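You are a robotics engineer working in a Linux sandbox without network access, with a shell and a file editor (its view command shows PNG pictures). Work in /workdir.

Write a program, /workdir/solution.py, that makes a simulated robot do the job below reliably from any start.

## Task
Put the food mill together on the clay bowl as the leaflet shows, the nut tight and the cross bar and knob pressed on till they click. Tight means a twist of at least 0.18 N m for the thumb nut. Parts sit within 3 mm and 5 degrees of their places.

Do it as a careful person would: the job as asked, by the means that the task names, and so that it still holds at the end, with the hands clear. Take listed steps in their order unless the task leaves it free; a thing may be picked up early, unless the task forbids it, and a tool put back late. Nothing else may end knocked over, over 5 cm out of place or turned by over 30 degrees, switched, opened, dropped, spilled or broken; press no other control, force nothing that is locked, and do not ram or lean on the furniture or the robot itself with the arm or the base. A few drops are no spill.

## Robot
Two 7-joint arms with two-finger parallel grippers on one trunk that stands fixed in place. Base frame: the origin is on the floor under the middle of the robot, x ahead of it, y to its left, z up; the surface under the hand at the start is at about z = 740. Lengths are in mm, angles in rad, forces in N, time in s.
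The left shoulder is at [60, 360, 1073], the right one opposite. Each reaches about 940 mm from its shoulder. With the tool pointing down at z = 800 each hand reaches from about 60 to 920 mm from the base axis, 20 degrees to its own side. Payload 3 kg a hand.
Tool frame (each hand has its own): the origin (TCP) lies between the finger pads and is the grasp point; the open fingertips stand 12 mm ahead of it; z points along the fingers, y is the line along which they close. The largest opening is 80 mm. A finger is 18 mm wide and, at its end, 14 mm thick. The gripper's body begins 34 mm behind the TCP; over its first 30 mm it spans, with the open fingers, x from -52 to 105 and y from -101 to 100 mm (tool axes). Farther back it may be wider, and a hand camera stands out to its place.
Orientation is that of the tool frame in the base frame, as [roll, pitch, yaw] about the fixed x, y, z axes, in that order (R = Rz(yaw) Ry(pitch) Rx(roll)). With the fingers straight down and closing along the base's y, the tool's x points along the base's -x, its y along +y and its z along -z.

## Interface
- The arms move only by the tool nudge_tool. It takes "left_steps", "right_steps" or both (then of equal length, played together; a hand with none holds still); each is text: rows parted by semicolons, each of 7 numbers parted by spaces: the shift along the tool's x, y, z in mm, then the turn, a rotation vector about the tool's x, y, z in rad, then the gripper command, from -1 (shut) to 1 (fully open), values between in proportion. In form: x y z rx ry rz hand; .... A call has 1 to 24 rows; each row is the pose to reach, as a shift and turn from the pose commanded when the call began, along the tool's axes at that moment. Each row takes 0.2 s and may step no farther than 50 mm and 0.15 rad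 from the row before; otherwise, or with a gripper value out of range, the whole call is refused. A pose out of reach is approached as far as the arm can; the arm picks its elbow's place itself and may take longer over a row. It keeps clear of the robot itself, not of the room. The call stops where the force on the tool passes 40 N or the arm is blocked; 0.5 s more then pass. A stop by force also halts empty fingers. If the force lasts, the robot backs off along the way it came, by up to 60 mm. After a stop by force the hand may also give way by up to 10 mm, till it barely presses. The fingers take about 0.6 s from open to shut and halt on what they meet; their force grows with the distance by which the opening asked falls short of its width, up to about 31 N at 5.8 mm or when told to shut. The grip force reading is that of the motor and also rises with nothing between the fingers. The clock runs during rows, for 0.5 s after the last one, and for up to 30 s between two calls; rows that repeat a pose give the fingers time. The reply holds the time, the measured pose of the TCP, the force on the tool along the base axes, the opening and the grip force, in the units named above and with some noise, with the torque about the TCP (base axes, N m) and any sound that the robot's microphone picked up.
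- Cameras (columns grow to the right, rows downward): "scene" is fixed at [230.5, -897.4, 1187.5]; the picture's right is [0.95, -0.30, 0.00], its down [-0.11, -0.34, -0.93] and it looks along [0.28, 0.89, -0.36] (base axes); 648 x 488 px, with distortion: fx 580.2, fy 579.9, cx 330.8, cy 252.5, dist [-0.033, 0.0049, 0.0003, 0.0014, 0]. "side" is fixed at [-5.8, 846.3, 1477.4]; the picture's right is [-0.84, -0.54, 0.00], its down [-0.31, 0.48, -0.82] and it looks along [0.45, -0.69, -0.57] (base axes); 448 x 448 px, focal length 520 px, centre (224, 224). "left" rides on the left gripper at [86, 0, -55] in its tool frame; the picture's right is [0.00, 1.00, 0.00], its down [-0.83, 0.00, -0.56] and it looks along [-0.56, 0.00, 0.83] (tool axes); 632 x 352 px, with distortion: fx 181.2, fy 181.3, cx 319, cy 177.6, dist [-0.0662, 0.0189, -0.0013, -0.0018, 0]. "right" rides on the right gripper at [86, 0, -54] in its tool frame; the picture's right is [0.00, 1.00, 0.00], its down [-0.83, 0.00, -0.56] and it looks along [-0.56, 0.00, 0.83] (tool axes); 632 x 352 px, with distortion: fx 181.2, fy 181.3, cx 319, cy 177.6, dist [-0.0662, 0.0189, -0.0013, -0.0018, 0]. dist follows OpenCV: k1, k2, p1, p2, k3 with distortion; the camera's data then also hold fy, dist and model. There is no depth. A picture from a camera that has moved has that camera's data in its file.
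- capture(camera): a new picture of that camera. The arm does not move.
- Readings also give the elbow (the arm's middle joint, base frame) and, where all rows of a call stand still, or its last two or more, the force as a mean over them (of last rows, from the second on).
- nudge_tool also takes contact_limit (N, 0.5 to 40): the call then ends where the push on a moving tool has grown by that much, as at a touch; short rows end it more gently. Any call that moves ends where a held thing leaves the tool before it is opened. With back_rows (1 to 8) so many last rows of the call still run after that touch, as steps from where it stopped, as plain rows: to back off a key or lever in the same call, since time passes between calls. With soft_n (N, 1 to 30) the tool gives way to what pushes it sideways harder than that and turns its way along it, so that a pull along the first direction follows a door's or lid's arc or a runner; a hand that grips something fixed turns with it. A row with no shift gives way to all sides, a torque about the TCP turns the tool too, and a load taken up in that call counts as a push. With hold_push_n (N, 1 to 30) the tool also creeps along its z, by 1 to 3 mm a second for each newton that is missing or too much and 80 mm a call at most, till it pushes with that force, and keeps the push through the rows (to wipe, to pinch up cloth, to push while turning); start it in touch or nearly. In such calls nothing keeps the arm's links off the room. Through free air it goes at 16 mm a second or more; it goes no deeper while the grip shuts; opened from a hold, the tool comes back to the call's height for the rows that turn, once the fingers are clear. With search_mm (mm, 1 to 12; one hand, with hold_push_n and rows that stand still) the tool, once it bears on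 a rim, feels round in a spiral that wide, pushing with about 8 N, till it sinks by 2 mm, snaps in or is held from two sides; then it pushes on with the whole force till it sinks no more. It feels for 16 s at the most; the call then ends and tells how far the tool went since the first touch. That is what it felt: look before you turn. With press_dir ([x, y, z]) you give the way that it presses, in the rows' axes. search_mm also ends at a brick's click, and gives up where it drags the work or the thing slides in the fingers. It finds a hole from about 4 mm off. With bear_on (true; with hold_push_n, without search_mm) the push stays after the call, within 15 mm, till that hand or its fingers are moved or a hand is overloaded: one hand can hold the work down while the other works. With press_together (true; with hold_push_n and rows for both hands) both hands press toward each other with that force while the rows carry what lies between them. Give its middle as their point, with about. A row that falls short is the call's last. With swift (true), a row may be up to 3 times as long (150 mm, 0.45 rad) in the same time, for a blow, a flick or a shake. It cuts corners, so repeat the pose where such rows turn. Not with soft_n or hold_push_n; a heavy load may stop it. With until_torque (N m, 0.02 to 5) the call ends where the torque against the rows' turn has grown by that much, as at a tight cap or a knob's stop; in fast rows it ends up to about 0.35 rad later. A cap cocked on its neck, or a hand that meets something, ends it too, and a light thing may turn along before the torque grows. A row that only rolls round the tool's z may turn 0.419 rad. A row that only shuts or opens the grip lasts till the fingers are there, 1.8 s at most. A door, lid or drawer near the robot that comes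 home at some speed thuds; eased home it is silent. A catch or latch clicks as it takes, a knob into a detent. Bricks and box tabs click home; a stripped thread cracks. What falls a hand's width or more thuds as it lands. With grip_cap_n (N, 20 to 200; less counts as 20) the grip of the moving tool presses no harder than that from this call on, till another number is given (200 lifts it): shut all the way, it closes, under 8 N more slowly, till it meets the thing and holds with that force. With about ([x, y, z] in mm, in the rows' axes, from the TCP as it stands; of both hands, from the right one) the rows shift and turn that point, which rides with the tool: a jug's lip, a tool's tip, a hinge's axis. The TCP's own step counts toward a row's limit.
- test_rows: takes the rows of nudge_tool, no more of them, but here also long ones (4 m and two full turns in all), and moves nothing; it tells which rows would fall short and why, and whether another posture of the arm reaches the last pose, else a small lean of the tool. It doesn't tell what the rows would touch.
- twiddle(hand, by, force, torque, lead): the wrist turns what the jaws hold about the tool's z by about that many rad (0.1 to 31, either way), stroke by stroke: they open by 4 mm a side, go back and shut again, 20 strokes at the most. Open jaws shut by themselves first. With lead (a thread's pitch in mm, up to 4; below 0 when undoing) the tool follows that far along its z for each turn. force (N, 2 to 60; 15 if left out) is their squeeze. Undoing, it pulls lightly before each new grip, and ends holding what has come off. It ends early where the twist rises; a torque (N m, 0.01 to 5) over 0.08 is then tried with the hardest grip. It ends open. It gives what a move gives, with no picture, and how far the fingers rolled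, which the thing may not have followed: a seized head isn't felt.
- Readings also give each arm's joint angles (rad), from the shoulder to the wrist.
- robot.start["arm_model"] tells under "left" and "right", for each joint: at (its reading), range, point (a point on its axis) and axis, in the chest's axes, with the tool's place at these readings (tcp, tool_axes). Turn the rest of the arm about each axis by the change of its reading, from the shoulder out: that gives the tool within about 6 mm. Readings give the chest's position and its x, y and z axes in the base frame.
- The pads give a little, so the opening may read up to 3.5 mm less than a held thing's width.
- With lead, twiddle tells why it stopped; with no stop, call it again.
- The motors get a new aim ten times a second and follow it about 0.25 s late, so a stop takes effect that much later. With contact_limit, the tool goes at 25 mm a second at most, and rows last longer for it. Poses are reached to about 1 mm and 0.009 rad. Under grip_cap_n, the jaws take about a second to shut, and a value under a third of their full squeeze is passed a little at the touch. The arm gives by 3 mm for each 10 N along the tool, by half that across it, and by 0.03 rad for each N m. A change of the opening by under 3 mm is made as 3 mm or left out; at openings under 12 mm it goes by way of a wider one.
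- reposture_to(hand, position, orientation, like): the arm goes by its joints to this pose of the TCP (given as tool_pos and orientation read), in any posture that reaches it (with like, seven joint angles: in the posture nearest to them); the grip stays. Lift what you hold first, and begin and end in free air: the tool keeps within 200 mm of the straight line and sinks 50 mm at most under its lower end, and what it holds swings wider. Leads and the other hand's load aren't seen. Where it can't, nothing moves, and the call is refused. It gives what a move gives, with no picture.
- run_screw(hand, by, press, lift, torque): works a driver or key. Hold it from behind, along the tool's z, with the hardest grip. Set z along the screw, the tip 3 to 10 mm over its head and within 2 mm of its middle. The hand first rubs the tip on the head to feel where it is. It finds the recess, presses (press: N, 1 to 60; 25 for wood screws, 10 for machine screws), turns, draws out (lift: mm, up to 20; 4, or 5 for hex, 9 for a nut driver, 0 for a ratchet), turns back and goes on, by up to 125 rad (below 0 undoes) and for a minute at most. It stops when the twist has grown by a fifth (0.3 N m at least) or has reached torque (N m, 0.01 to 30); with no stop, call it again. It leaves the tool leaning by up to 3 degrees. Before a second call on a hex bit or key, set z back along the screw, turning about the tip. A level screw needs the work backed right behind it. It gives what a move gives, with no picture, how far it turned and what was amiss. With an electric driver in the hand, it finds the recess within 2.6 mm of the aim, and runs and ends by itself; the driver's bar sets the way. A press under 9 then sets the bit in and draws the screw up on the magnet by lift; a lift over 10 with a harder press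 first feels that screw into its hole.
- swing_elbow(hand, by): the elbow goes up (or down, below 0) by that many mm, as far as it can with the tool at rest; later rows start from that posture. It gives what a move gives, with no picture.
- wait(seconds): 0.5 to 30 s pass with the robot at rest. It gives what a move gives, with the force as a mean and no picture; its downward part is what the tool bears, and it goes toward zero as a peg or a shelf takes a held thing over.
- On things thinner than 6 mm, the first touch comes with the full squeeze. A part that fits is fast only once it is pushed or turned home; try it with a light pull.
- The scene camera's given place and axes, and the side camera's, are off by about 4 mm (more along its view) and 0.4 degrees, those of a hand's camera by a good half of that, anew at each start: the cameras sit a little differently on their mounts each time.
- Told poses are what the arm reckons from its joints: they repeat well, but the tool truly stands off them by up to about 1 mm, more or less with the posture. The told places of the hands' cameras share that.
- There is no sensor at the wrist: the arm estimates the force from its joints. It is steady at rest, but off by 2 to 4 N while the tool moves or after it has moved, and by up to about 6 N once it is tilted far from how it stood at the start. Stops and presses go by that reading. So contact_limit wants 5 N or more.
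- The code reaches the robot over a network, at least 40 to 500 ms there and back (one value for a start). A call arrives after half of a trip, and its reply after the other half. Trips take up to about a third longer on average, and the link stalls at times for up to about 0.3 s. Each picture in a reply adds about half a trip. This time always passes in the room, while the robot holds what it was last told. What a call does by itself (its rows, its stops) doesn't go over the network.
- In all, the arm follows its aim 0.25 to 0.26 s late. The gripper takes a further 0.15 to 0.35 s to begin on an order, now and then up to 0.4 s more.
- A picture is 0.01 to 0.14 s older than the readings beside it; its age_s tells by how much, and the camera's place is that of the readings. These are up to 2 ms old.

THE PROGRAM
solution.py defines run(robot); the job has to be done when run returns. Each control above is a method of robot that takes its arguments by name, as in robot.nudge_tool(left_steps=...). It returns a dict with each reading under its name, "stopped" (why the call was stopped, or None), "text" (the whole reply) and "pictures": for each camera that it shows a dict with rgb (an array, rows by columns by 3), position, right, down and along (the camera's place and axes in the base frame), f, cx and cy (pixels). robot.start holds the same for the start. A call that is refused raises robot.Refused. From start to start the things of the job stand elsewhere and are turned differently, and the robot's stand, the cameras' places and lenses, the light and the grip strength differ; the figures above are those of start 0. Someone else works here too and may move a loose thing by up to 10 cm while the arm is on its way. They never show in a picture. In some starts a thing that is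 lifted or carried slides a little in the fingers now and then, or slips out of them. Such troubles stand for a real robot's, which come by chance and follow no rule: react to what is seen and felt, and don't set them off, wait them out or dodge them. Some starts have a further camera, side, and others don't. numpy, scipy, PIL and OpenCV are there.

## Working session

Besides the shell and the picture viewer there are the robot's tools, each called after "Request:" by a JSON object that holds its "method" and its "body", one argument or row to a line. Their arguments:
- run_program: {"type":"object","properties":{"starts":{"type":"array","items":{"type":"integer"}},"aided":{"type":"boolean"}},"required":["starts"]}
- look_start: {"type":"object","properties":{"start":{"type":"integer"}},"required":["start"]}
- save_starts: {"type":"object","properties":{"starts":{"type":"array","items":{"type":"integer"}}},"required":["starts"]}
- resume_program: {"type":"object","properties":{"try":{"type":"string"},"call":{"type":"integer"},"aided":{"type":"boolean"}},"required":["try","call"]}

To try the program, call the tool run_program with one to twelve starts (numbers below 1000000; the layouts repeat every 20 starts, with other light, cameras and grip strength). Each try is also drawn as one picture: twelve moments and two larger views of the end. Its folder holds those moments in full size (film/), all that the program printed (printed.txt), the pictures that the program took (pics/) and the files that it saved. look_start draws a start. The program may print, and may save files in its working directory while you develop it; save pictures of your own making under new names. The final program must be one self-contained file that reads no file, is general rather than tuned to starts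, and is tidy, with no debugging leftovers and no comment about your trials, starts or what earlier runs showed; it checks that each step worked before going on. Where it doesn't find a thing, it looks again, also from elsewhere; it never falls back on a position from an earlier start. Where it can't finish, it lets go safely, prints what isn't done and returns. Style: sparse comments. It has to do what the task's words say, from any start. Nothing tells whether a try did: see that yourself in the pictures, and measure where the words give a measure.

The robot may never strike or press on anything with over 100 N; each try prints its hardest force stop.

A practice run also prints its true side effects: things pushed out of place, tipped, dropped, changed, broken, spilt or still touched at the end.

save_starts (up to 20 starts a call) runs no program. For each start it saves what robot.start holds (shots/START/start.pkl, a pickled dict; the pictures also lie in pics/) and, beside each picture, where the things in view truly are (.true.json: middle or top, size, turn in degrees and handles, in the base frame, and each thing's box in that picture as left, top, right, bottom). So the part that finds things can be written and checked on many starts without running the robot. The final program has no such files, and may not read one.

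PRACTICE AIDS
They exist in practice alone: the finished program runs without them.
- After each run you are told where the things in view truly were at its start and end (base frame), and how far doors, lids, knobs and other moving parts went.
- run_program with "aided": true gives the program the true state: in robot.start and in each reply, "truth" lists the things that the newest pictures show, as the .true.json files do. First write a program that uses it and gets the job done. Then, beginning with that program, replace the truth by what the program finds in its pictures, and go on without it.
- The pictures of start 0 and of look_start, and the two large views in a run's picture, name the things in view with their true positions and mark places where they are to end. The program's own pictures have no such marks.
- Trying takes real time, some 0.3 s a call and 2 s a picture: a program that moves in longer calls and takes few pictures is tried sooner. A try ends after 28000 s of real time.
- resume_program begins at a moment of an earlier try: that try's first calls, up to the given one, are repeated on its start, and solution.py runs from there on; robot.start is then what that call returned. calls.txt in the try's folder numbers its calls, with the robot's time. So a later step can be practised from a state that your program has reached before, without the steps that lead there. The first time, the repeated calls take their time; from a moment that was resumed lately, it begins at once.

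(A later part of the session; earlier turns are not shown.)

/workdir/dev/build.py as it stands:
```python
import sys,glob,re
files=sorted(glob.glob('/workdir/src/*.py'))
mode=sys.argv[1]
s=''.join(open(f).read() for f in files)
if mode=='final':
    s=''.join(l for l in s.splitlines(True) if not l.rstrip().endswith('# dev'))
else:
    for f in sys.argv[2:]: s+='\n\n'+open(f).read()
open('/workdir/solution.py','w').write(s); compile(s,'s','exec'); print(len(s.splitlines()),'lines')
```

```bash
cd /workdir && python3 dev/build.py final && nproc && free -g && cat tmp/det.py && cat src/a_geom.py src/b_shape.py src/c_parts.py
```

```text
2160 lines
2
               total        used        free      shared  buff/cache   available
Mem:               3           0           3           0           0           3
Swap:              0           0           0
exec(open('dev/lib.py').read())
def note(tag,k,r,p): R[k]=(r,p)
for s in map(int,sys.argv[1:]):
    L,T=survey(s); t0=time.process_time(); V=cviews(L); R={}
    sc=Scene(); sc.survey(V); out=''
    pickle.dump(({k.name:(p.p,p.R) for k,p in sc.poses.items()},sc.table),open(f'tmp/scene{s-20}.pkl','wb'))
    for k in THINGS:
        r,q=R[k]
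        e=q(k.middle)-T[k.name]['centre']; dy=np.degrees(wrap(q.yaw-np.radians(T[k.name]['yaw']),2*np.pi/k.turns))
        if r<0.7 or q.tilt>.05 or norm(e[:2])>4 or (k.turns<24 and abs(dy)>3) or k is SPRING: out+=f" {k.name[:3]} {r:.2f} {norm(e[:2]):.0f},{e[2]:.0f}"+(f",{dy:.0f}" if k.turns<24 else '')+(f" t{np.degrees(q.tilt):.0f}/{T[k.name]['tilt']}" if q.tilt>.05 else '')+'|'
    print(s,'%.0fs'%(time.process_time()-t0),out,flush=True)
"""Assembles the food mill on the clay bowl. Lengths in mm, angles in rad, forces in N."""
import collections
import contextlib
import copy
import functools
import itertools
import math
import operator

import cv2
import numpy as np
from scipy import ndimage
from scipy.spatial import KDTree
from scipy.spatial.transform import Rotation

UP = np.array([0.0, 0.0, 1.0])
TABLE = 740.0
first = operator.itemgetter(0)


# ---------------------------------------------------------------- geometry

def vec(*values):
    return np.array(values, float)


def unit(v):
    return v / np.maximum(np.linalg.norm(v, axis=-1, keepdims=True), 1e-9)


def norm(v):
    return float(np.linalg.norm(v))


def wrap(angle, period=2 * math.pi):
    return (angle + period / 2) % period - period / 2


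def heading(v):
    return math.atan2(v[1], v[0])


def level(angle):
    return vec(math.cos(angle), math.sin(angle), 0)


def turn(rotvec):
    return cv2.Rodrigues(np.asarray(rotvec, float))[0]


def rotvec(matrix):
    return Rotation.from_matrix(matrix).as_rotvec()


class Pose:
    def __init__(self, p=(0, 0, 0), R=np.eye(3)):
        self.p, self.R = np.array(p, float), np.array(R, float)

    def __matmul__(self, other):
        return Pose(self(other.p), self.R @ other.R)

    def __call__(self, points):
        return np.asarray(points, float) @ self.R.T + self.p

    @property
    def inv(self):
        return Pose(-self.R.T @ self.p, self.R.T)

    @property
    def yaw(self):
        return math.atan2(self.R[1, 0] - self.R[0, 1], self.R[0, 0] + self.R[1, 1])

    @property
    def tilt(self):
        return math.acos(np.clip(self.R[2, 2], -1, 1))

    def moved(self, shift=(0, 0, 0), spin=(0, 0, 0)):
        return Pose(self.p + shift, turn(spin) @ self.R)

    def raised(self, dz):
        return self.moved(dz * UP)

    def at_height(self, z):
        return self.raised(z - self.p[2])

    def apart(self, other):
        return norm(self.p - other.p), norm(rotvec(self.R @ other.R.T))


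def upright(p, yaw=0.0):
    return Pose(p, turn(yaw * UP))


def flipped(pose, height):
    """The pose of a thing that high when it is turned over in its place."""
    return pose @ Pose(height * UP, turn([math.pi, 0, 0]))


def hand_pose(p, yaw, pitch=0.0, roll=0.0):
    """Fingers down, the camera looking along yaw; pitch swings the fingers on that way, roll to its left."""
    return Pose(p, turn(yaw * UP) @ turn([0, -pitch, 0]) @ turn([roll, 0, 0]) @ np.diag([-1.0, 1, -1]))


# ---------------------------------------------------------------- edge models

class Shape:
    """The edges of a part in its own frame: z up its axis, the origin in its underside."""

    def __init__(self):
        self.points, self.tangents, self.facing, self.averted = np.zeros((4, 0, 3))
        self.bands = np.zeros((0, 5))
        self.discs = np.zeros((0, 4))
        self.plates = []
        self.wells = []

    def curve(self, points, tangents, facing=0.0, averted=0.0):
        """An edge that shows where one face looks at the eye and the other away from it."""
        self.points = np.vstack([self.points, points])
        self.tangents = np.vstack([self.tangents, unit(tangents)])
        self.facing = np.vstack([self.facing, facing * np.ones_like(points)])
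        self.averted = np.vstack([self.averted, averted * np.ones_like(points)])
        return self

    def line(self, a, b, facing=(0, 0, 0), step=1.5, averted=(0, 0, 0)):
        a, b = vec(*a), vec(*b)
        n = max(1, round((norm(b - a) - 1) / step))
        share = (np.arange(n)[:, None] + 1) / (n + 1)
        return self.curve(a + share * (b - a), np.tile(b - a, (n, 1)), vec(*facing), vec(*averted))

    def ring(self, r, z, at=(0, 0), faces=(), span=(0, 2 * math.pi), rise=0.0):
        n = max(4, int(np.clip(4 * round(r), 20, 140) * (span[1] - span[0]) / 2 / math.pi))
        share = (np.arange(n) + 0.5) / n
        a = span[0] + share * (span[1] - span[0])
        radial = np.c_[np.cos(a), np.sin(a), np.zeros(n)]
        along = np.cross(UP, radial) * r * (span[1] - span[0]) + rise * UP
        normals = [out * radial + up * UP for out, up in faces]
        return self.curve(vec(*at, z) + r * radial + np.outer(share * rise, UP), along, *normals)

    def lathe(self, profile, at=(0, 0), solid=True, step=1.5):
        for (r0, z0), (r1, z1) in zip(profile, profile[1:]):
            if z1 > z0:
                n = max(1, round((z1 - z0) / step))
                share = (np.arange(n) + 0.5) / n
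                rows = np.c_[np.tile(at, (n, 1)), r0 + share * (r1 - r0), z0 + share * (z1 - z0)]
                self.bands = np.vstack([self.bands, np.c_[rows, np.full(n, (r1 - r0) / (z1 - z0))]])
                if solid:
                    self.discs = np.vstack([self.discs, rows, [*at, r0, z0], [*at, r1, z1]])
        return self

    def rounded(self, profile):
        """A turned body of which nothing but the outline shows."""
        faces = [(0, -1)] + [(z1 - z0, r0 - r1) for (r0, z0), (r1, z1) in zip(profile, profile[1:])] + [(0, 1)]
        for (r, z), below, above in zip(profile, faces, faces[1:]):
            if below[0] * above[1] > below[1] * above[0]:
                self.ring(r, z, faces=(below, above)).ring(r, z, faces=(above, below))
        return self.lathe(profile)

    def outline(self, corners, z, step=1.5, facing=(0, 0, 0)):
        for a, b in zip(corners, corners[1:] + corners[:1]):
            self.line((*a, z), (*b, z), facing, step)
        return self

    def plate(self, corners, z0, z1, step=1.5):
        """A convex plate; its corners run anticlockwise."""
        self.outline(corners, z1, step)
        for a, b in zip(corners, corners[1:] + corners[:1]):
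            self.line((*a, z0), (*b, z0), unit(vec(b[1] - a[1], a[0] - b[0], 0)), step)
        self.plates.append((np.array(corners, float), z1))
        return self

    def hides(self, points, eye):
        rays = eye - points
        rise = np.where(np.abs(rays[:, 2]) < 1e-3, 1e-3, rays[:, 2])

        def crossing(z):
            share = (z - points[:, 2, None]) / rise[:, None]
            between = (share * np.abs(rise[:, None]) > 0.4) & (share < 1)
            return points[:, None, :2] + share[..., None] * rays[:, None, :2], between

        xy, between = crossing(self.discs[:, 3])
        hidden = (between & (((xy - self.discs[:, :2]) ** 2).sum(2) < (self.discs[:, 2] - 0.25) ** 2)).any(1)
        for corners, z in self.plates:
            xy, between = crossing(z)
            side, off = unit(np.roll(corners, -1, 0) - corners), xy - corners
            hidden |= between[:, 0] & (side[:, 0] * off[..., 1] - side[:, 1] * off[..., 0] > -0.3).all(1)
        for r_in, r_out, z in self.wells:
            xy, between = crossing(z)
            inside = np.hypot(points[:, 0], points[:, 1]) < r_in
            reach = np.linalg.norm(xy[:, 0], axis=1)
            hidden |= between[:, 0] & np.where(inside, reach > r_in - 1, reach < r_out + 1)
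        return hidden

    def edges(self, eye):
        """Points and tangents of all edges as seen from the eye, and which of them show."""
        at, r, z, slope = self.bands[:, :2], *self.bands[:, 2:].T
        to_eye = eye[:2] - at
        cosine = (r + slope * (eye[2] - z)) / np.maximum(np.linalg.norm(to_eye, axis=1), 1e-6)
        points, tangents = [self.points], [self.tangents]
        shown = [(((eye - self.points) * self.facing).sum(1) >= 0) & (((eye - self.points) * self.averted).sum(1) <= 0)]
        for side in (-1, 1):
            a = np.arctan2(to_eye[:, 1], to_eye[:, 0]) + side * np.arccos(np.clip(cosine, -1, 1))
            points.append(np.c_[at[:, 0] + r * np.cos(a), at[:, 1] + r * np.sin(a), z])
            tangents.append(unit(np.cross(np.c_[np.cos(a), np.sin(a), -slope], eye - points[-1])))
            shown.append(np.abs(cosine) < 0.98)
        points = np.vstack(points)
        return points, np.vstack(tangents), np.hstack(shown) & ~self.hides(points, eye)


def box(x0, x1, y0, y1):
    return [(x0, y0), (x1, y0), (x1, y1), (x0, y1)]


def slab(x0, x1, y0, y1, z, step=5):
    """Points on a level rectangle."""
    xs, ys = (np.linspace(a, b, math.ceil((b - a) / step) + 1) for a, b in ((x0, x1), (y0, y1)))
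    return np.array(list(itertools.product(xs, ys, [z])))


def turned(profile, at=(0, 0), step=5):
    """Points on a turned surface."""
    line = np.vstack([np.linspace(a, b, math.ceil(math.dist(a, b) / step) + 1) for a, b in zip(profile, profile[1:])])
    return np.array([vec(*at, z) + r * level(a) for r, z in line
                     for a in np.linspace(0, 2 * math.pi, math.ceil(7 * r / step) + 2)[1:]])


# ---------------------------------------------------------------- the things

ROUND = 24
STANDING, LYING, INVERTED = range(3)
CRANK_PIN = 68.0
WALL_LEAN = 0.405


class Kind:
    """A thing's looks and bulk. Turns tells in how many yaws it is the same.

    Falls tells which way is down when it lies, and when it is upside down; leans, in its rarer poses;
    heights, on what it may rest.
    """

    def __init__(self, name, colour, turns, shape, bulk, patch=None, heights=(0, 7, 15), falls=(), leans=(),
                 slack=(5, 5, 2, 0.01, 0.01, 0.1), crisp=1.0):
        self.name, self.colour, self.turns, self.shape, self.bulk = name, colour, turns, shape, np.vstack(bulk)
        self.patch, self.heights = self.bulk if patch is None else patch, heights
        self.slack, self.crisp = slack, crisp
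        self.middle = (self.bulk.min(0) + self.bulk.max(0)) / 2
        self.rests = [self.resting(vec(*down)) for down in (-UP, *falls)]
        self.leans = [self.resting(vec(*down)) for down in leans]

    def resting(self, down):
        pose = Pose(R=turn(unit(np.cross(UP, down) + (1e-6, 0, 0)) * math.acos(-down[2])))
        return pose.moved(np.r_[-pose(self.middle)[:2], TABLE - self.lowest(pose)])

    def lowest(self, pose):
        return min(pose.p[2], pose(self.bulk)[:, 2].min())

    def posture(self, pose):
        return int(np.argmin([abs(rest.tilt - pose.tilt) for rest in self.rests]))

    def rest_like(self, pose, posture):
        """The rest in that posture; of two ways to lie, the one with the same side up."""
        rests = [self.rests[posture]] + self.leans * (posture == LYING)
        return max(rests, key=lambda rest: rest.R[2] @ pose.R[2])

    def hover(self, pose, board):
        """How far the thing is above, or below, the nearest surface that it may rest on."""
        foot = min(pose(self.bulk), key=operator.itemgetter(2))
        on_board = board is not None and (np.abs(board.inv(foot)[:2]) < (125, 65)).all()
        return min((self.lowest(pose) - TABLE - height for height in self.heights[int(on_board):] or [0]), key=abs)

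    @functools.cache
    def template(self, rest):
        """The edges as seen from above, spots of the thing's colour, and a halo round them."""
        patch = rest(self.patch)
        points, tangents, shown = self.shape.edges(rest.inv(patch.mean(0) + 3000 * UP))
        picked = np.flatnonzero(shown)[::max(1, shown.sum() // 45)]
        tops = {tuple(cell): point for point in patch[patch[:, 2].argsort()] for cell in [(point[:2] / 4).round()]}
        tops = np.array([tops[cell] for cell in sorted(tops)])
        corners = cv2.convexHull(np.float32(tops[:, :2]))[:, 0]
        outline = np.vstack([np.linspace(a, b, math.ceil(math.dist(a, b) / 2), endpoint=False)
                             for a, b in zip(corners, np.roll(corners, -1, 0))])
        outward = unit(np.roll(outline, 2, 0) - np.roll(outline, -2, 0)) @ [[0, 1], [-1, 0]]
        halo = (outline + 7 * outward)[::max(1, len(outline) // 16)]
        nearest = np.linalg.norm(halo[:, None] - tops[:, :2], axis=2).argmin(1)
        spots = np.vstack([np.random.default_rng(0).permutation(some)[:14] for some in (tops, patch)])
        spots -= 2 * unit(spots - patch.mean(0))
        return rest(points[picked]), tangents[picked] @ rest.R.T, spots, np.c_[halo, tops[nearest, 2]]

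    def yaws(self, rest):
        turns = 1 if 0.1 < rest.tilt < 3 else self.turns
        if turns == ROUND:
            return [0.0]
        span = 2 * math.pi / turns
        return np.linspace(0, span, math.ceil(span * np.linalg.norm(self.bulk, axis=1).max() / 7), endpoint=False)


def sloping(*angles):
    return [turn([0, angle, 0]) @ -UP for angle in angles]


def bowl_kind():
    shape = Shape().ring(95.1, 79.5).ring(89.1, 79.5)
    return Kind("bowl", "clay", ROUND, shape, [turned([(50, 0), (80, 35), (95, 70), (95, 81), (89, 81)])],
                turned([(0, 8), (45, 8), (75, 38), (92, 80)]), heights=(0,))


def hopper_marks():
    """The edges by which the hopper's yaw shows: its ears with their posts, and its handle."""
    shape = Shape()
    shape.wells.append((82.4, 86.5, 69.4))
    for k in (-1, 1):
        shape.line((k * 103.3, -11.4, 69.4), (k * 103.3, 11.4, 69.4)).lathe([(3.5, 70), (3.5, 79)], (k * 95, 0))
        for y in (-11.4, 11.4):
            shape.line((k * 87, y, 69.4), (k * 103.3, y, 69.4))
        shape.line((k * 7.5, -88, 61.7), (k * 7.5, -101, 61.7))
        for z, facing in ((65.1, -k), (54.3, k)):
            shape.line((k * 10.4, -110, z), (k * 10.4, -184, z), (facing, 0, 0), step=4)
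    return shape


def hopper_kind():
    shape, handle = hopper_marks().ring(82.4, 69.4).ring(48, 2.7), slab(-11, 11, -193, -103, 61)
    bulk = [turned([(48, 2), (56, 2), (82.4, 64), (86.5, 69.4), (82.4, 69.4)]), slab(-7, 7, -103, -86, 63),
            handle + 7 * UP, handle - 8 * UP]
    for k in (-1, 1):
        shape.ring(86.5, 69.4, span=(k * 0.16, k * (math.pi - 0.16))[::k])
        bulk += [slab(-8, 8, -11.4, 11.4, 69.4) + (k * 95, 0, 0), turned([(3.5, 72), (3.5, 81)], (k * 95, 0))]
    bulk += [upright((0, 0, 0), math.radians(a))(slab(68, 105, -7, 7, z)) for a in (-30, 90, 210) for z in (18, 32)]
    return Kind("hopper", "green", 1, shape, bulk, handle, heights=(0,))


def sieve_kind():
    shape = Shape().ring(54, 2.4).lathe([(6, 3), (6, 18)]).ring(6, 18.5).ring(3.9, 21)
    bulk = [turned([(54, 0), (54, 2.4), (6, 2.4), (6, 21), (0, 21)])]
    return Kind("sieve", "steel", ROUND, shape, bulk, leans=sloping(0.28, 0.6, 0.95))


def paddle_kind():
    shape = Shape().lathe([(12.7, 12), (12.7, 26)]).ring(12.7, 27).lathe([(6, 26), (6, 74)]).ring(6, 74)
    shape.outline(box(-4.15, 4.15, -4.15, 4.15), 81.3).lathe([(3, 81), (3, 91)]).ring(1.9, 92)
    bulk = [turned([(12.7, 0), (12.7, 27), (6, 27), (6, 80), (3, 81), (3, 92)], step=4)]
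    for start in (0, math.pi):
        shape.ring(50, 2.1, span=(start, start + 2), rise=16.8)
        for a, z in ((start, 2.1), (start + 2, 18.9)):
            shape.line(15 * level(a) + z * UP, 49 * level(a) + z * UP)
        bulk.append([r * level(start + a) + (2.1 + 8.4 * a) * UP
                     for r in range(15, 51, 5) for a in np.linspace(0, 2, r // 2)])
    return Kind("paddle", "steel", 2, shape, bulk, falls=[(-0.824, 0.37, 0.429)], crisp=1.25)


def spring_kind():
    shape = Shape().lathe([(9.5, 1), (9.5, 34)]).ring(9.5, 33.5).ring(9.5, 1)
    return Kind("spring", "coil", ROUND, shape, [turned([(9.7, 0), (9.7, 35), (7.5, 35)], step=3)],
                falls=[(0, -1, 0)], slack=(0.4, 0.4, 0.1, 0.003, 0.003, 0.01), crisp=0.1)


def bar_kind():
    shape = Shape().plate(box(-103.4, 103.4, -12, 12), 0, 8, step=3)
    shape.ring(4.25, 8, (95, 0)).ring(4.25, 8, (-95, 0)).ring(6.8, 8)
    bulk = [slab(-104, 104, -12, 12, z, 4) for z in (0, 8)]
    return Kind("bar", "green", 2, shape, bulk, leans=sloping(0.2, 0.42, 0.64))


def crank_kind():
    pin = (CRANK_PIN, 0)
    shape = Shape().lathe([(4, 8), (4, 24)], pin).ring(4, 24.5, pin).ring(2.5, 26, pin)
    for z, face in ((7.5, UP), (0, -UP)):
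        shape.outline(box(-4.8, 4.8, -4.8, 4.8), z, facing=face)
        shape.line((-11, -5, z), (-11, 5, z), face).line((78, -3, z), (78, 3, z), face)
        for k in (-1, 1):
            shape.line((-5, k * 10.6, z), (73, k * 7.9, z), face)
            shape.line((-5, k * 10.6, 7.5 - z), (73, k * 7.9, 7.5 - z), (0, k, 0), averted=-face)
    shape.plates.append((np.array([(-10, -10.5), (77, -7.6), (77, 7.6), (-10, 10.5)]), 7.5))
    bulk = [slab(-11, 78, -9, 9, z, 4) for z in (0, 7.5)] + [turned([(4, 10), (4, 26)], pin, step=3)]
    return Kind("crank", "steel", 1, shape, bulk, falls=[(0.03, -1, 0), (-0.221, 0, 0.975)], leans=[(0.03, 1, 0)])


def nut_kind():
    profile = [(7.5, 0), (7.5, 4), (12.8, 4), (12.8, 15)]
    shape = Shape().lathe(profile).ring(12.8, 15).ring(3.25, 15).ring(12.8, 4).ring(7.5, 0).ring(3.25, 0)
    bulk = [turned([(4, 0), *profile, (4, 15)], step=3)]
    return Kind("nut", "brass", ROUND, shape, bulk, heights=(0, 7), falls=[(0, -1, 0), UP])


def knob_kind():
    profile = [(11.7, 0), (11.8, 18.1), (15.6, 24), (15.6, 32.8), (14.6, 35), (12.8, 37.1)]
    return Kind("knob", "green", ROUND, Shape().rounded(profile), [turned(profile + [(0, 38)], step=3)],
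                heights=(0, 7), falls=[(0, -0.987, -0.16), UP])


def board_kind():
    shape = Shape().outline(box(-135, 135, -75, 75), 7, step=8)
    top = slab(-135, 135, -75, 75, 7)
    bulk = [top, turned([(6, 7), (6, 17), (0, 17)], (100, -41))]
    for x in (-85, -35, 40):
        shape.line((x - 4, -66, 15), (x - 4, 66, 15), step=8).line((x + 4, -66, 15), (x + 4, 66, 15), step=8)
        bulk.append(slab(x - 4, x + 4, -71, 71, 15))
    return Kind("board", "wood", 1, shape, bulk, top, heights=(0,))


def leaflet_kind():
    lean = Pose((0, -96.5, 3), turn([1.05, 0, 0]))
    shape = Shape().line((-210, -96.5, 3), (210, -96.5, 3), step=10)
    for x in (-210, 210):
        shape.line(lean((x, 0, 0)), lean((x, 130, 0)), step=10)
    bulk = [lean(slab(-211, 211, 0, 303, 0, 8)), slab(-211, 211, -96, 96, 4, 12)]
    return Kind("leaflet", "steel", 1, shape, bulk, lean(slab(-210, 210, 0, 40, 0)), heights=(0,))


BOWL, HOPPER, SIEVE, PADDLE, SPRING = bowl_kind(), hopper_kind(), sieve_kind(), paddle_kind(), spring_kind()
BAR, CRANK, NUT, KNOB, BOARD, LEAFLET = bar_kind(), crank_kind(), nut_kind(), knob_kind(), board_kind(), leaflet_kind()
BOWL_RIM, BOWL_SILHOUETTE = Shape().ring(95.1, 79.5), Shape().ring(96.1, 79.5)
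HOPPER_MARKS, NUT_COLLAR = hopper_marks(), Shape().ring(7.5, 0)
PIN_FOOT = Shape().lathe([(4, 8), (4, 13)], (CRANK_PIN, 0)).ring(4, 7.5, (CRANK_PIN, 0))
```

```bash
cd /workdir && cat src/d_vision.py src/e_arm.py
```

```text
# ---------------------------------------------------------------- pictures

MOUNT = Pose([85.65, 0, -54.55], Rotation.from_euler("xyz", [-34.22, 0, 90], degrees=True).as_matrix())
TINTS = {"table": (0, 0), "steel": (0.31, -0.02), "green": (0.09, 0.36), "brass": (1.05, 0.22),
         "wood": (0.85, 0.07), "clay": (1.3, -0.12)}
COLOURS = [*TINTS, "coil"]


def chroma(rgb):
    red, green, blue = np.moveaxis(np.log(cv2.GaussianBlur(rgb.astype(np.float32), (0, 0), 0.7) + 6), 2, 0)
    return np.dstack([red - blue, green - (red + blue) / 2])


def camera_pose(picture):
    axes = np.array([picture["right"], picture["down"], picture["along"]]).T
    return Pose(picture["position"], Rotation.from_matrix(axes).as_matrix())


def sample(image, uv, how=cv2.INTER_LINEAR):
    return cv2.remap(image, np.asarray(uv, np.float32), None, how)


def slopes(image):
    return cv2.Scharr(image, -1, 1, 0) / 32, cv2.Scharr(image, -1, 0, 1) / 32


class View:
    """One picture of a hand camera."""

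    def __init__(self, picture, tool, mount, gap, table_tint):
        self.rgb, self.tool, self.mount, self.gap = picture["rgb"].astype(np.float32), tool, mount, gap
        self.pose = tool @ mount
        self.focal = vec(picture["f"], picture.get("fy", picture["f"]))
        self.centre = vec(picture["cx"], picture["cy"])
        self.dist = picture.get("dist", np.zeros(5))
        smooth = cv2.GaussianBlur(self.rgb, (0, 0), 0.7)
        self.slopes = slopes(smooth)
        tint = chroma(self.rgb) - table_tint
        misfit = np.dstack([((tint - t) ** 2 * (1, 6)).sum(2) for t in TINTS.values()]).astype(np.float32)
        likeness = np.exp((misfit.min(2, keepdims=True) - misfit) / 0.04)
        shares = likeness / likeness.sum(2, keepdims=True)
        sparkle = np.sqrt(np.abs(cv2.cornerMinEigenVal(np.log(smooth.mean(2) + 20), 3, 3)))
        self.colours = np.dstack([shares, np.clip(sparkle / 0.04 - 0.4, 0, 1) * (0.3 + 0.7 * shares[..., 1])])
        self.clear = self.past_the_hand()

    def past_the_hand(self):
        clear = np.ones(self.rgb.shape[:2], np.uint8)
        clear[:3] = clear[:, :3] = clear[:, -3:] = 0
        clear[round(self.pixels(self.mount.inv([20, 0, -33]))[1]):] = 0
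        for side in (-1, 1):
            for joint in (((0, 15, 12), (0, 17, -7)), ((7, 17, -7), (13, 27, -22)), ((11, 27, -22), (11, 27, -40))):
                corners = [(x, side * (self.gap / 2 + y), z) for x in (-10, 10) for *ys, z in joint for y in ys]
                cv2.fillConvexPoly(clear, cv2.convexHull(np.int32(self.pixels(self.mount.inv(corners)).round())), 0)
        return cv2.erode(clear, np.ones((3, 3))).astype(np.float32)

    def from_tool(self, tool):
        """The same picture in a frame in which the tool has this pose."""
        view = copy.copy(self)
        view.pose = tool @ self.mount
        return view

    def without(self, points):
        """The same picture, blind round the points."""
        view, points = copy.copy(self), self.pose.inv(points)
        view.clear = self.clear.copy()
        for uv, depth in zip(np.int32(self.pixels(points).round()).tolist(), points[:, 2]):
            cv2.circle(view.clear, uv, round(2 + 4 * self.focal[0] / max(depth, 15)), 0, -1)
        return view

    def silhouettes(self):
        """The same picture with no edges but those between the table and other things."""
        view, table = copy.copy(self), cv2.GaussianBlur(np.dstack([100 * self.colours[..., 0]] * 3), (0, 0), 0.7)
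        view.slopes = slopes(table)
        return view

    def pixels(self, points):
        depth = np.maximum(points[..., 2], 1)
        x, y = np.clip(points[..., 0] / depth, -3, 3), np.clip(points[..., 1] / depth, -3, 3)
        k1, k2, p1, p2 = self.dist[:4]
        r2 = x * x + y * y
        swell = 1 + k1 * r2 + k2 * r2 * r2
        bent = x * swell + 2 * p1 * x * y + p2 * (r2 + 2 * x * x), y * swell + p1 * (r2 + 2 * y * y) + 2 * p2 * x * y
        return self.centre + self.focal * np.stack(bent, -1)

    def project(self, points):
        return self.pixels(self.pose.inv(points))

    def sees(self, points):
        return sample(self.clear, self.project(points)[None])[0] > 0.9

    def share(self, colour, points):
        """How much of the colour shows at the points."""
        shares = sample(self.colours, self.project(points)[None])[0, self.sees(points), COLOURS.index(colour)]
        return shares.sum() / max(len(shares), 1)

    def contrast(self, colour, points):
        """The share of the colour within the points' outline, less its share just outside."""
        uv = self.project(points)
        hull = cv2.convexHull(np.int32((16 * uv.clip(-500, 1500)).round()))
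        zones = np.zeros(self.clear.shape, np.uint8)
        for zone, width in ((2, round(8 + 1200 / max(norm(points[0] - self.pose.p), 60))), (0, 3)):
            cv2.polylines(zones, [hull], True, zone, width, shift=4)
        zones = cv2.fillConvexPoly(zones, hull, 1, shift=4) * self.clear
        share = self.colours[..., COLOURS.index(colour)]
        inside, outside = share[zones == 1], share[zones == 2]
        return inside.mean() - outside.mean() if min(len(inside), len(outside)) > 20 else 0.0

    def find_edges(self, uv, normals, reach):
        """For each pixel, the way along its normal to the best edge nearby, and that edge's strength."""
        steps = np.arange(-reach - 0.5, reach + 0.51, 0.5)
        gx, gy = (sample(g, uv[:, None] + steps[:, None] * normals[:, None], cv2.INTER_CUBIC) for g in self.slopes)
        nx, ny = normals.T[:, :, None, None]
        across = np.linalg.norm(gx * nx + gy * ny, axis=2)
        clean = np.maximum(across - 1.5 * np.linalg.norm(gx * ny - gy * nx, axis=2), 0)
        peak = (across[:, 1:-1] >= across[:, :-2]) & (across[:, 1:-1] > across[:, 2:])
        merit = peak * np.sqrt(clean[:, 1:-1]) * np.exp(-(steps[1:-1] / reach) ** 2)
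        row, best = np.arange(len(uv)), merit.argmax(1) + 1
        before, at, after = (across[row, best + k] for k in (-1, 0, 1))
        offset = steps[best] + np.clip(0.25 * (before - after) / np.minimum(before - 2 * at + after, -1e-6), -1, 1)
        return offset, np.clip((clean[row, best] - 1.5) / 5, 0, 1) * (merit.max(1) > 0)


def calibrate(views):
    """The camera's true place on the hand, from where the dark pads of the open fingers show."""
    edges = (((8.2, 49.9, -4.2), (8.2, 49.8, 9.1), (0, 1, 0)), ((7, 48.9, -5.15), (-8.3, 48.9, -5.15), (0, 1, 0)),
             ((-9.3, 43, -5.15), (-9.3, 48, -5.15), (-1, 0, 0)), ((8.2, 42, 10.15), (8.2, 48.5, 10.15), (0, 0, 1)))
    outside, inside = (np.vstack([(np.linspace(a, b, 8) + k * vec(*out)) * (1, side, 1)
                                  for a, b, out in edges for side in (-1, 1)]) for k in (0.5, -0.5))
    grey = cv2.GaussianBlur(np.mean([view.rgb.mean(2) for view in views], 0), (0, 0), 0.6)
    shift = np.zeros(3)
    for step in (1, 0.2, 0.05):
        shifts = shift + step * np.mgrid[-8:9, -8:9, -8:9].reshape(3, -1).T
        light, dark = (sample(grey, views[0].pixels(MOUNT.inv(points - shifts[:, None])), cv2.INTER_CUBIC)
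                       for points in (outside, inside))
        shift = shifts[np.sqrt(np.maximum(light - dark, 0)).sum(1).argmax()]
    return MOUNT.moved(shift)


def matches(shape, pose, view, others, reach):
    """Pairs the shape's edges with the picture's: offsets, strengths and their change with the pose."""
    points, tangents, shown = shape.edges(pose.inv(view.pose.p))
    points, tangents = pose(points[shown]), tangents[shown] @ pose.R.T
    shown = view.sees(points) if len(points) else np.zeros(0, bool)
    for other, where in others:
        shown &= ~other.hides(where.inv(points), where.inv(view.pose.p))
    if shown.sum() < 4:
        return np.zeros(0), np.zeros(0), np.zeros((0, 6))
    points, tangents = points[shown], tangents[shown]
    uv = view.project(points)
    slope = np.stack([view.project(points + 0.01 * axis) - uv for axis in np.eye(3)], -1) / 0.01
    along = unit(np.einsum("nij,nj->ni", slope, tangents))
    normals = np.c_[along[:, 1], -along[:, 0]]
    change = np.einsum("ni,nij->nj", normals, slope)
    return *view.find_edges(uv, normals, reach), np.c_[change, np.cross(points - pose.p, change)]


def fit(shape, guess, views, slack, others=(), reaches=(6, 6, 4, 3, 2, 2, 1.5)):
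    """Moves the shape onto the pictures' edges, held to the guess by the slack in x, y, z and the three turns.

    Returns its support, the share of the shape's edges that the pictures bear out, and the pose.
    """
    pose, hold = guess, np.diag(1 / np.maximum(slack, 1e-4) ** 2)
    for reach in reaches:
        offset, strength, change = map(np.concatenate, zip(*(matches(shape, pose, v, others, reach) for v in views)))
        if len(offset) < 12:
            return 0.0, guess
        away = np.r_[pose.p - guess.p, rotvec(pose.R @ guess.R.T)]
        step = np.zeros(6)
        for _ in range(3):
            weight = 0.7 * strength / (1 + ((offset - change @ step) / (reach / 4)) ** 2)
            step = np.linalg.solve(change.T @ (change * weight[:, None]) + hold,
                                   change.T @ (offset * weight) - hold @ away)
        pose = pose.moved(step[:3], step[3:])
    return float(np.mean(np.sqrt(strength) * np.exp(-((offset - change @ step) / 0.8) ** 2))), pose


class Chart:
    """What several views show of a patch of the table, in level layers."""

    CELL, RIM = 2.0, 130

    def __init__(self, views, low, high):
        self.views, self.low, self.layers = views, vec(*low), {}
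        self.size = tuple(8 * np.ceil((vec(*high) - self.low) / self.CELL / 8).astype(int))

    def places(self, cells):
        return self.low + self.CELL * np.asarray(cells, float)

    def layer(self, z):
        """The share of each colour, then the strength of edges as cosine and sine of twice their direction."""
        z = 4 * round(z / 4)
        if z not in self.layers:
            coarse = self.places(np.moveaxis(np.mgrid[:self.size[0]:8, :self.size[1]:8], 0, 2) + 3.5)
            points = np.dstack([coarse, np.full(coarse.shape[:2], z)])
            total, weights = 0, 1e-3
            for view in self.views:
                ray = view.pose.p - points
                nearness = (ray[..., 2] / np.linalg.norm(ray, axis=2)) ** 4
                grid = cv2.resize(np.dstack([view.project(points), nearness]).astype(np.float32), self.size[::-1])
                uv = np.ascontiguousarray(grid[..., :2])
                weight = (grid[..., 2] * sample(view.clear, uv))[..., None]
                gx, gy = (cv2.Sobel(sample(view.rgb, uv), -1, *d, scale=1 / 8) for d in ((0, 1), (1, 0)))
                xx, yy, xy = (cv2.transform(g, np.ones((1, 3))) for g in (gx * gx, gy * gy, gx * gy))
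                edges = np.dstack([yy - xx, -2 * xy]) / (xx + yy + 40)[..., None]
                total = total + weight * np.dstack([sample(view.colours, uv), edges])
                weights = weights + weight
            self.layers[z] = np.moveaxis(cv2.GaussianBlur(total / weights, (0, 0), 0.6), 2, 0).astype(np.float16)
        return self.layers[z]

    def cover(self, points, margin):
        """The cells that lie within the margin of the points' outline."""
        cells = np.int32(((points[:, :2] - self.low) / self.CELL).round())[:, ::-1]
        hull = cv2.convexHull(np.ascontiguousarray(cells))
        mask = cv2.fillConvexPoly(np.zeros(self.size, np.uint8), hull, 1)
        return cv2.polylines(mask, [hull], True, 1, max(1, round(2 * margin / self.CELL))) > 0

    def search(self, kind, rest, allowed, height=0, count=3):
        """The likeliest poses of a thing that lies as in the rest pose, turned and shifted on the level."""
        rows, columns = np.nonzero(allowed)
        if not len(rows):
            return []
        corner, size = np.array([rows.min(), columns.min()]), (np.ptp(rows) + 1, np.ptp(columns) + 1)
        padded = functools.cache(lambda z, channel: np.pad(self.layer(z)[channel].astype(np.float32), self.RIM))
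        colour = COLOURS.index(kind.colour)
        points, tangents, spots, halo = kind.template(rest)
        best, best_yaw = np.full(size, -1, np.float32), np.zeros(size, np.float32)
        for yaw in kind.yaws(rest):
            spin = upright((0, 0, 0), yaw)
            twice = 2 * (np.arctan2(tangents[:, 1], tangents[:, 0]) + yaw)
            terms = ((points, -2, kind.crisp * np.cos(twice)), (points, -1, kind.crisp * np.sin(twice)),
                     (spots, colour, np.full(len(spots), 0.6)), (halo, colour, np.full(len(halo), -0.6)))
            score = np.zeros(size, np.float32)
            for where, channel, weights in terms:
                cells = (self.RIM + corner + spin(where)[:, :2] / self.CELL).round().astype(int)
                for (i, j), z, weight in zip(cells, where[:, 2] + height, weights / len(where)):
                    cv2.scaleAdd(padded(4 * round(z / 4), channel)[i:i + size[0], j:j + size[1]], weight, score, score)
            best_yaw[score > best] = yaw
            best = np.maximum(best, score)
        best[~allowed[corner[0]:, corner[1]:][:size[0], :size[1]]] = -1
        peaks = np.argwhere((best == ndimage.maximum_filter(best, 9)) & (best > 0.1))
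        peaks = sorted(map(tuple, peaks), key=lambda cell: -best[cell])[:count]
        return [(float(best[c]), upright((*self.places(corner + c), height), best_yaw[c]) @ rest) for c in peaks]

    def table_top(self):
        labels, count = ndimage.label(self.layer(TABLE)[0] > 0.7)
        largest = labels == 1 + np.argmax(np.bincount(labels.ravel(), minlength=2)[1:])
        return self.cover(self.places(np.argwhere(largest)), 1) if count else largest


def standout(colour, points, views):
    return np.mean([view.contrast(colour, points) for view in views])


def judge(kind, guess, views, slack, others=(), reaches=(6, 6, 4, 3, 2, 2, 1.5)):
    """Fits the thing, and rates the result by its edges and by its colour against that of its surroundings."""
    support, pose = fit(kind.shape, guess, views, slack, others, reaches)
    return kind.crisp * support + (1.5 - kind.crisp) * standout(kind.colour, pose(kind.patch), views), pose


def nearest_views(views, point, count=5):
    return sorted((v for v in views if v.sees(point[None])[0]), key=lambda v: norm(v.pose.p - point))[:count] or views


def pin_shows(pose, views):
    """A crank that is propped up has the outline of one that is upside down, but its pin is on top."""
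    strength = np.concatenate([matches(PIN_FOOT, pose, view, (), 1.5)[1] for view in views])
    return strength.sum() > 0.22 * len(strength)


def find(kind, chart, allowed, board, last):
    """The best rated pose of the thing in the allowed cells. A leaning or fallen pose has to fit clearly better."""
    on_board = beside_board = allowed
    if board is not None and len(kind.heights) > 1:
        on_board = allowed & chart.cover(board(BOARD.patch), 4)
        beside_board = allowed & ~chart.cover(board(BOARD.patch * 0.95), 1)

    def likely(rest):
        guesses = [guess for height in kind.heights
                   for _, guess in chart.search(kind, rest, on_board if height else beside_board, height, 2)]
        if kind in (BOARD, CRANK) or (kind is NUT and kind.posture(rest) == LYING):
            guesses += [Pose(guess(kind.middle)) @ upright((0, 0, 0), math.pi) @ Pose(-guess(kind.middle)) @ guess
                        for guess in guesses]
        return guesses

    def rated(guess, slack, handicap):
        views = nearest_views(chart.views, guess(kind.middle))
        rating, pose = judge(kind, guess, views, slack)
        if kind is CRANK and kind.posture(pose) == INVERTED and pin_shows(flipped(pose, 7.5), views):
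            rating = 0.0
        hover = kind.hover(pose, board)
        return rating - handicap - 0.03 * np.clip(hover - 1, 0, 3) - 0.06 * np.clip(-hover - 1.5, 0, 3), rating, pose

    def tried(guesses):
        snug = [rated(guess, kind.slack, 0.06 * (guess.tilt > 0.04)) for guess in guesses]
        if kind in (BOWL, BOARD, LEAFLET, SPRING):
            return snug
        return snug + [rated(guess, (5, 5, 5, 0.15, 0.15, 0.1), 0.06 + 0.06 * (guess.tilt > 0.6)) for guess in guesses]

    found = [(0, 0.0, None)] + tried([guess for rest in kind.rests for guess in likely(rest)] + [last] * bool(last))
    if max(found, key=first)[1] < 0.8:
        found += tried([guess for lean in kind.leans for guess in likely(lean)])
    _, rating, pose = max(found, key=first)
    if pose and (hover := kind.hover(pose, board)) < 4:
        pose = pose.raised(np.clip(hover, -1 if pose.tilt < 0.7 else 0, 1.5) - hover)
    return rating, pose


# ---------------------------------------------------------------- arms

DOWN = np.diag([-1.0, 1, -1])
SHUT, WIDE = 0.0, 80.0
UPPER_ARM, FOREARM = 326.6, 392.8


class Trouble(Exception):
    """A step went wrong."""


class Slip(Trouble):
    """The held thing has left the fingers."""


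class OutOfReach(Trouble):
    """The arm went as far as it could."""


def straight(start, end, pace):
    way, angle = start.apart(end)
    count = max(1, math.ceil(max(way / pace, angle / 0.11)))
    spin = rotvec(end.R @ start.R.T)
    return [start.moved((end.p - start.p) * k / count, spin * k / count) for k in range(1, count + 1)]


def backed(tool, way):
    return tool.moved(-way * tool.R[:, 2])


class Arm:
    def __init__(self, robot, name, readings):
        self.robot, self.name, self.readings = robot, name, readings
        self.side = 1 if name == "left" else -1
        self.shoulder = readings["chest position"] + vec(60, 360 * self.side, 0)
        self.rest = hand_pose((360, 540 * self.side, 1075), 0, -0.17)
        self.posture = self.reading("joint angles")
        self.aim, self.opening, self.heard = self.pose, WIDE, ""
        self.load = self.lost = self.grip = self.held = None
        self.mount, self.bias, self.tint = MOUNT, np.zeros(3), np.zeros(2)

    def reading(self, name):
        return np.array(self.readings[f"{self.name}_{name}"], float)

    @property
    def pose(self):
        return Pose(self.reading("tool_pos"), Rotation.from_euler("xyz", self.reading("orientation")).as_matrix())

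    @property
    def gap(self):
        return float(self.reading("finger_gap"))

    @property
    def parked(self):
        return self.pose.apart(self.rest)[0] < 20

    def shot(self):
        picture = self.robot.capture(camera=self.name)["pictures"][self.name]
        return picture, self.pose, self.gap

    def view(self, picture, _, gap):
        return View(picture, (camera_pose(picture) @ MOUNT.inv).moved(-self.bias), self.mount, gap, self.tint)

    def look(self):
        return self.view(*self.shot())

    def calibrate(self, shots):
        self.bias = np.median([(camera_pose(picture) @ MOUNT.inv).p - tool.p for picture, tool, _ in shots], 0)
        tints = np.vstack([chroma(picture["rgb"])[:222:3, ::3].reshape(-1, 2) for picture, _, _ in shots])
        self.tint = np.median(tints[tints[:, 0] < np.percentile(tints[:, 0], 15) + 0.05], 0)
        self.mount = calibrate([self.view(*shot) for shot in shots])

    def skeleton(self, tool):
        """The elbow and the wrist for this pose, and by roughly how many mm it lies within the arm's reach."""
        along = tool.R[:, 2]
        flange = tool.p - 207 * along
        out = level(heading(flange - self.shoulder))
        ahead = unit(np.cross(along, np.cross(UP, out)))
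        wrist = flange - 88 * ahead
        span = norm(wrist - self.shoulder)
        fold = math.acos(np.clip((span ** 2 + FOREARM ** 2 - UPPER_ARM ** 2) / (2 * span * FOREARM), -1, 1))
        dip = fold - math.asin((wrist - self.shoulder)[2] / span)
        elbow = wrist - FOREARM * (math.cos(dip) * out - math.sin(dip) * UP)
        bend = math.atan2(-along[2], along @ out) - dip + 0.21
        roll = math.atan2(tool.R[:, 0] @ np.cross(along, ahead), -tool.R[:, 0] @ ahead)
        ease = min(UPPER_ARM + FOREARM - 8 - span, span - 250, 150 * (bend + 0.3), 150 * (2.6 - bend),
                   150 * (2.75 - abs(wrap(roll + 0.785 * self.side))), norm(flange - self.shoulder * (1, -1, 1)) - 250)
        return elbow, wrist, ease

    def polar(self, tool):
        out, yaw, middle = tool.p - self.shoulder, Pose(R=tool.R @ DOWN).yaw, -0.785 * self.side
        lean = rotvec(turn(-yaw * UP) @ tool.R @ DOWN)
        return vec(norm(out[:2]), heading(out), out[2], middle + wrap(yaw - heading(out) - middle), *lean)

    def swing(self, start, end, pace=40.0):
        """Poses on a way round the shoulder that keeps the wrist within its range."""
        a, b = self.polar(start), self.polar(end)
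        count = max(1, math.ceil(start.apart(end)[0] / pace))
        while True:
            poses = [Pose(self.shoulder + v[0] * level(v[1]) + v[2] * UP, turn((v[1] + v[3]) * UP) @ turn(v[4:]) @ DOWN)
                     for v in np.linspace(a, b, count + 1)]
            excess = max(max(way / pace, angle * 330 / pace) for way, angle in map(Pose.apart, poses, poses[1:]))
            if excess <= 1:
                return poses[1:]
            count = math.ceil(count * excess)

    def rows(self, poses):
        rows, last = [], np.zeros(3)
        for step in (self.aim.inv @ pose for pose in poses):
            spin = rotvec(step.R)
            last = min(spin, spin - 2 * math.pi * unit(spin), key=lambda s: norm(s - last))
            rows.append(" ".join(f"{v:.4f}" for v in (*step.p, *last, self.opening / 40 - 1)))
        return {f"{self.name}_steps": "; ".join(rows)}

    def reaches(self, *stations):
        poses = [pose for a, b in zip((self.aim, *stations), stations) for pose in self.swing(a, b, 260)]
        try:
            return "short" not in self.robot.test_rows(**self.rows(poses))["text"]
        except self.robot.Refused:
            return False

    def nudge(self, poses, **options):
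        try:
            reply = self.robot.nudge_tool(**self.rows(poses), **options)
        except self.robot.Refused as refusal:
            raise Trouble(f"a move was refused: {refusal}") from None
        self.readings.update(reply)
        self.heard += " ".join(line for line in reply["text"].splitlines() if "heard" in line)
        line, self.aim = unit(poses[-1].p - poses[0].p), poses[-1]
        if "row's line" in reply["text"]:
            self.aim = self.aim.moved(line * (line @ (self.pose.p - self.aim.p)))
        elif reply["stopped"] or "now the measured" in reply["text"]:
            self.aim = self.pose
        log_call(self, poses, options, reply)  # dev
        if self.load and ("left the tool" in reply["text"] or self.gap < max(self.grip.width - 5, 1)):
            self.load, self.lost = None, self.load
            raise Slip(f"the {self.lost.kind.name} slipped out of the fingers")
        return reply["stopped"]

    def follow(self, poses, **options):
        """Plays the poses, and tells whether a limit given in the options ended the move."""
        count = math.ceil(len(poses) / 24)
        for k in range(count):
            batch = poses[len(poses) * k // count:len(poses) * (k + 1) // count]
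            stopped = self.nudge(batch, **options)
            if stopped and options:
                return True
            if stopped:
                raise Trouble(f"the {self.name} arm was stopped on its way")
            way, angle = self.pose.apart(batch[-1])
            if not options and (way > 6 or angle > 0.035):
                self.aim = self.pose
                raise OutOfReach(f"the {self.name} arm did not reach its aim")
        return False

    def lift_elbow(self):
        """The elbow drifts down as the hand goes about, and would end up against the trunk."""
        if self.reading("elbow")[2] < self.skeleton(self.pose)[0][2] - 40:
            with contextlib.suppress(self.robot.Refused):
                self.readings.update(self.robot.swing_elbow(hand=self.name, by=300))
                self.aim = self.pose
                note("elbow", self.name, self.reading("elbow"))  # dev

    def unwind(self, goal):
        """Goes by the joints, into a posture like that of the start."""
        try:
            self.readings.update(self.robot.reposture_to(
                hand=self.name, position=goal.p.tolist(), like=self.posture.tolist(),
                orientation=Rotation.from_matrix(goal.R).as_euler("xyz").tolist()))
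        except self.robot.Refused:
            raise Trouble(f"the {self.name} arm is stuck") from None
        self.aim = self.pose

    def move(self, goal, pace=30.0, **options):
        return self.follow(straight(self.aim, goal, pace), **options)

    def feel(self, goal, way, pace, limit):
        """Goes onto the goal along that direction unless it meets something. Tells how far short it ends."""
        start = goal.moved(way * (way @ (self.aim.p - goal.p)))
        self.follow(straight(start, goal, pace), contact_limit=limit)
        return float(way @ (goal.p - self.pose.p))

    def trust(self, share):
        """Corrects the aim by the readings; only in free air."""
        self.aim = self.aim.moved(share * (self.pose.p - self.aim.p), share * rotvec(self.pose.R @ self.aim.R.T))

    def settle(self, goal, pace=30.0):
        """The arm leaves out very small steps, so each correction comes by way of a larger one."""
        for _ in range(3):
            self.follow(straight(self.aim, goal.moved(3 * UP, 0.024 * UP), pace) + [goal])
            miss, angle = self.pose.p - goal.p, self.pose.apart(goal)[1]
            self.trust(0.75)
            if norm(miss * (1, 1, 0.4)) < 0.5 and angle < 0.004:
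                break

    def jaws(self, opening, **options):
        self.opening = opening
        if opening != SHUT:
            self.load = None
        self.nudge([self.aim] * 2, **options)

    def roll(self, angle, **options):
        count = math.ceil(abs(angle) / 0.4)
        return self.nudge([self.aim @ upright((0, 0, 0), angle * (k + 1) / count) for k in range(count)], **options)

    def roll_to(self, goal):
        """Goes to a pose that lies close by but for a roll."""
        angle = (self.aim.inv @ goal).yaw
        count = math.ceil(abs(angle) / 0.4 + 1e-6)
        self.follow([goal @ upright((0, 0, 0), angle * (k / count - 1)) for k in range(count + 1)])
```

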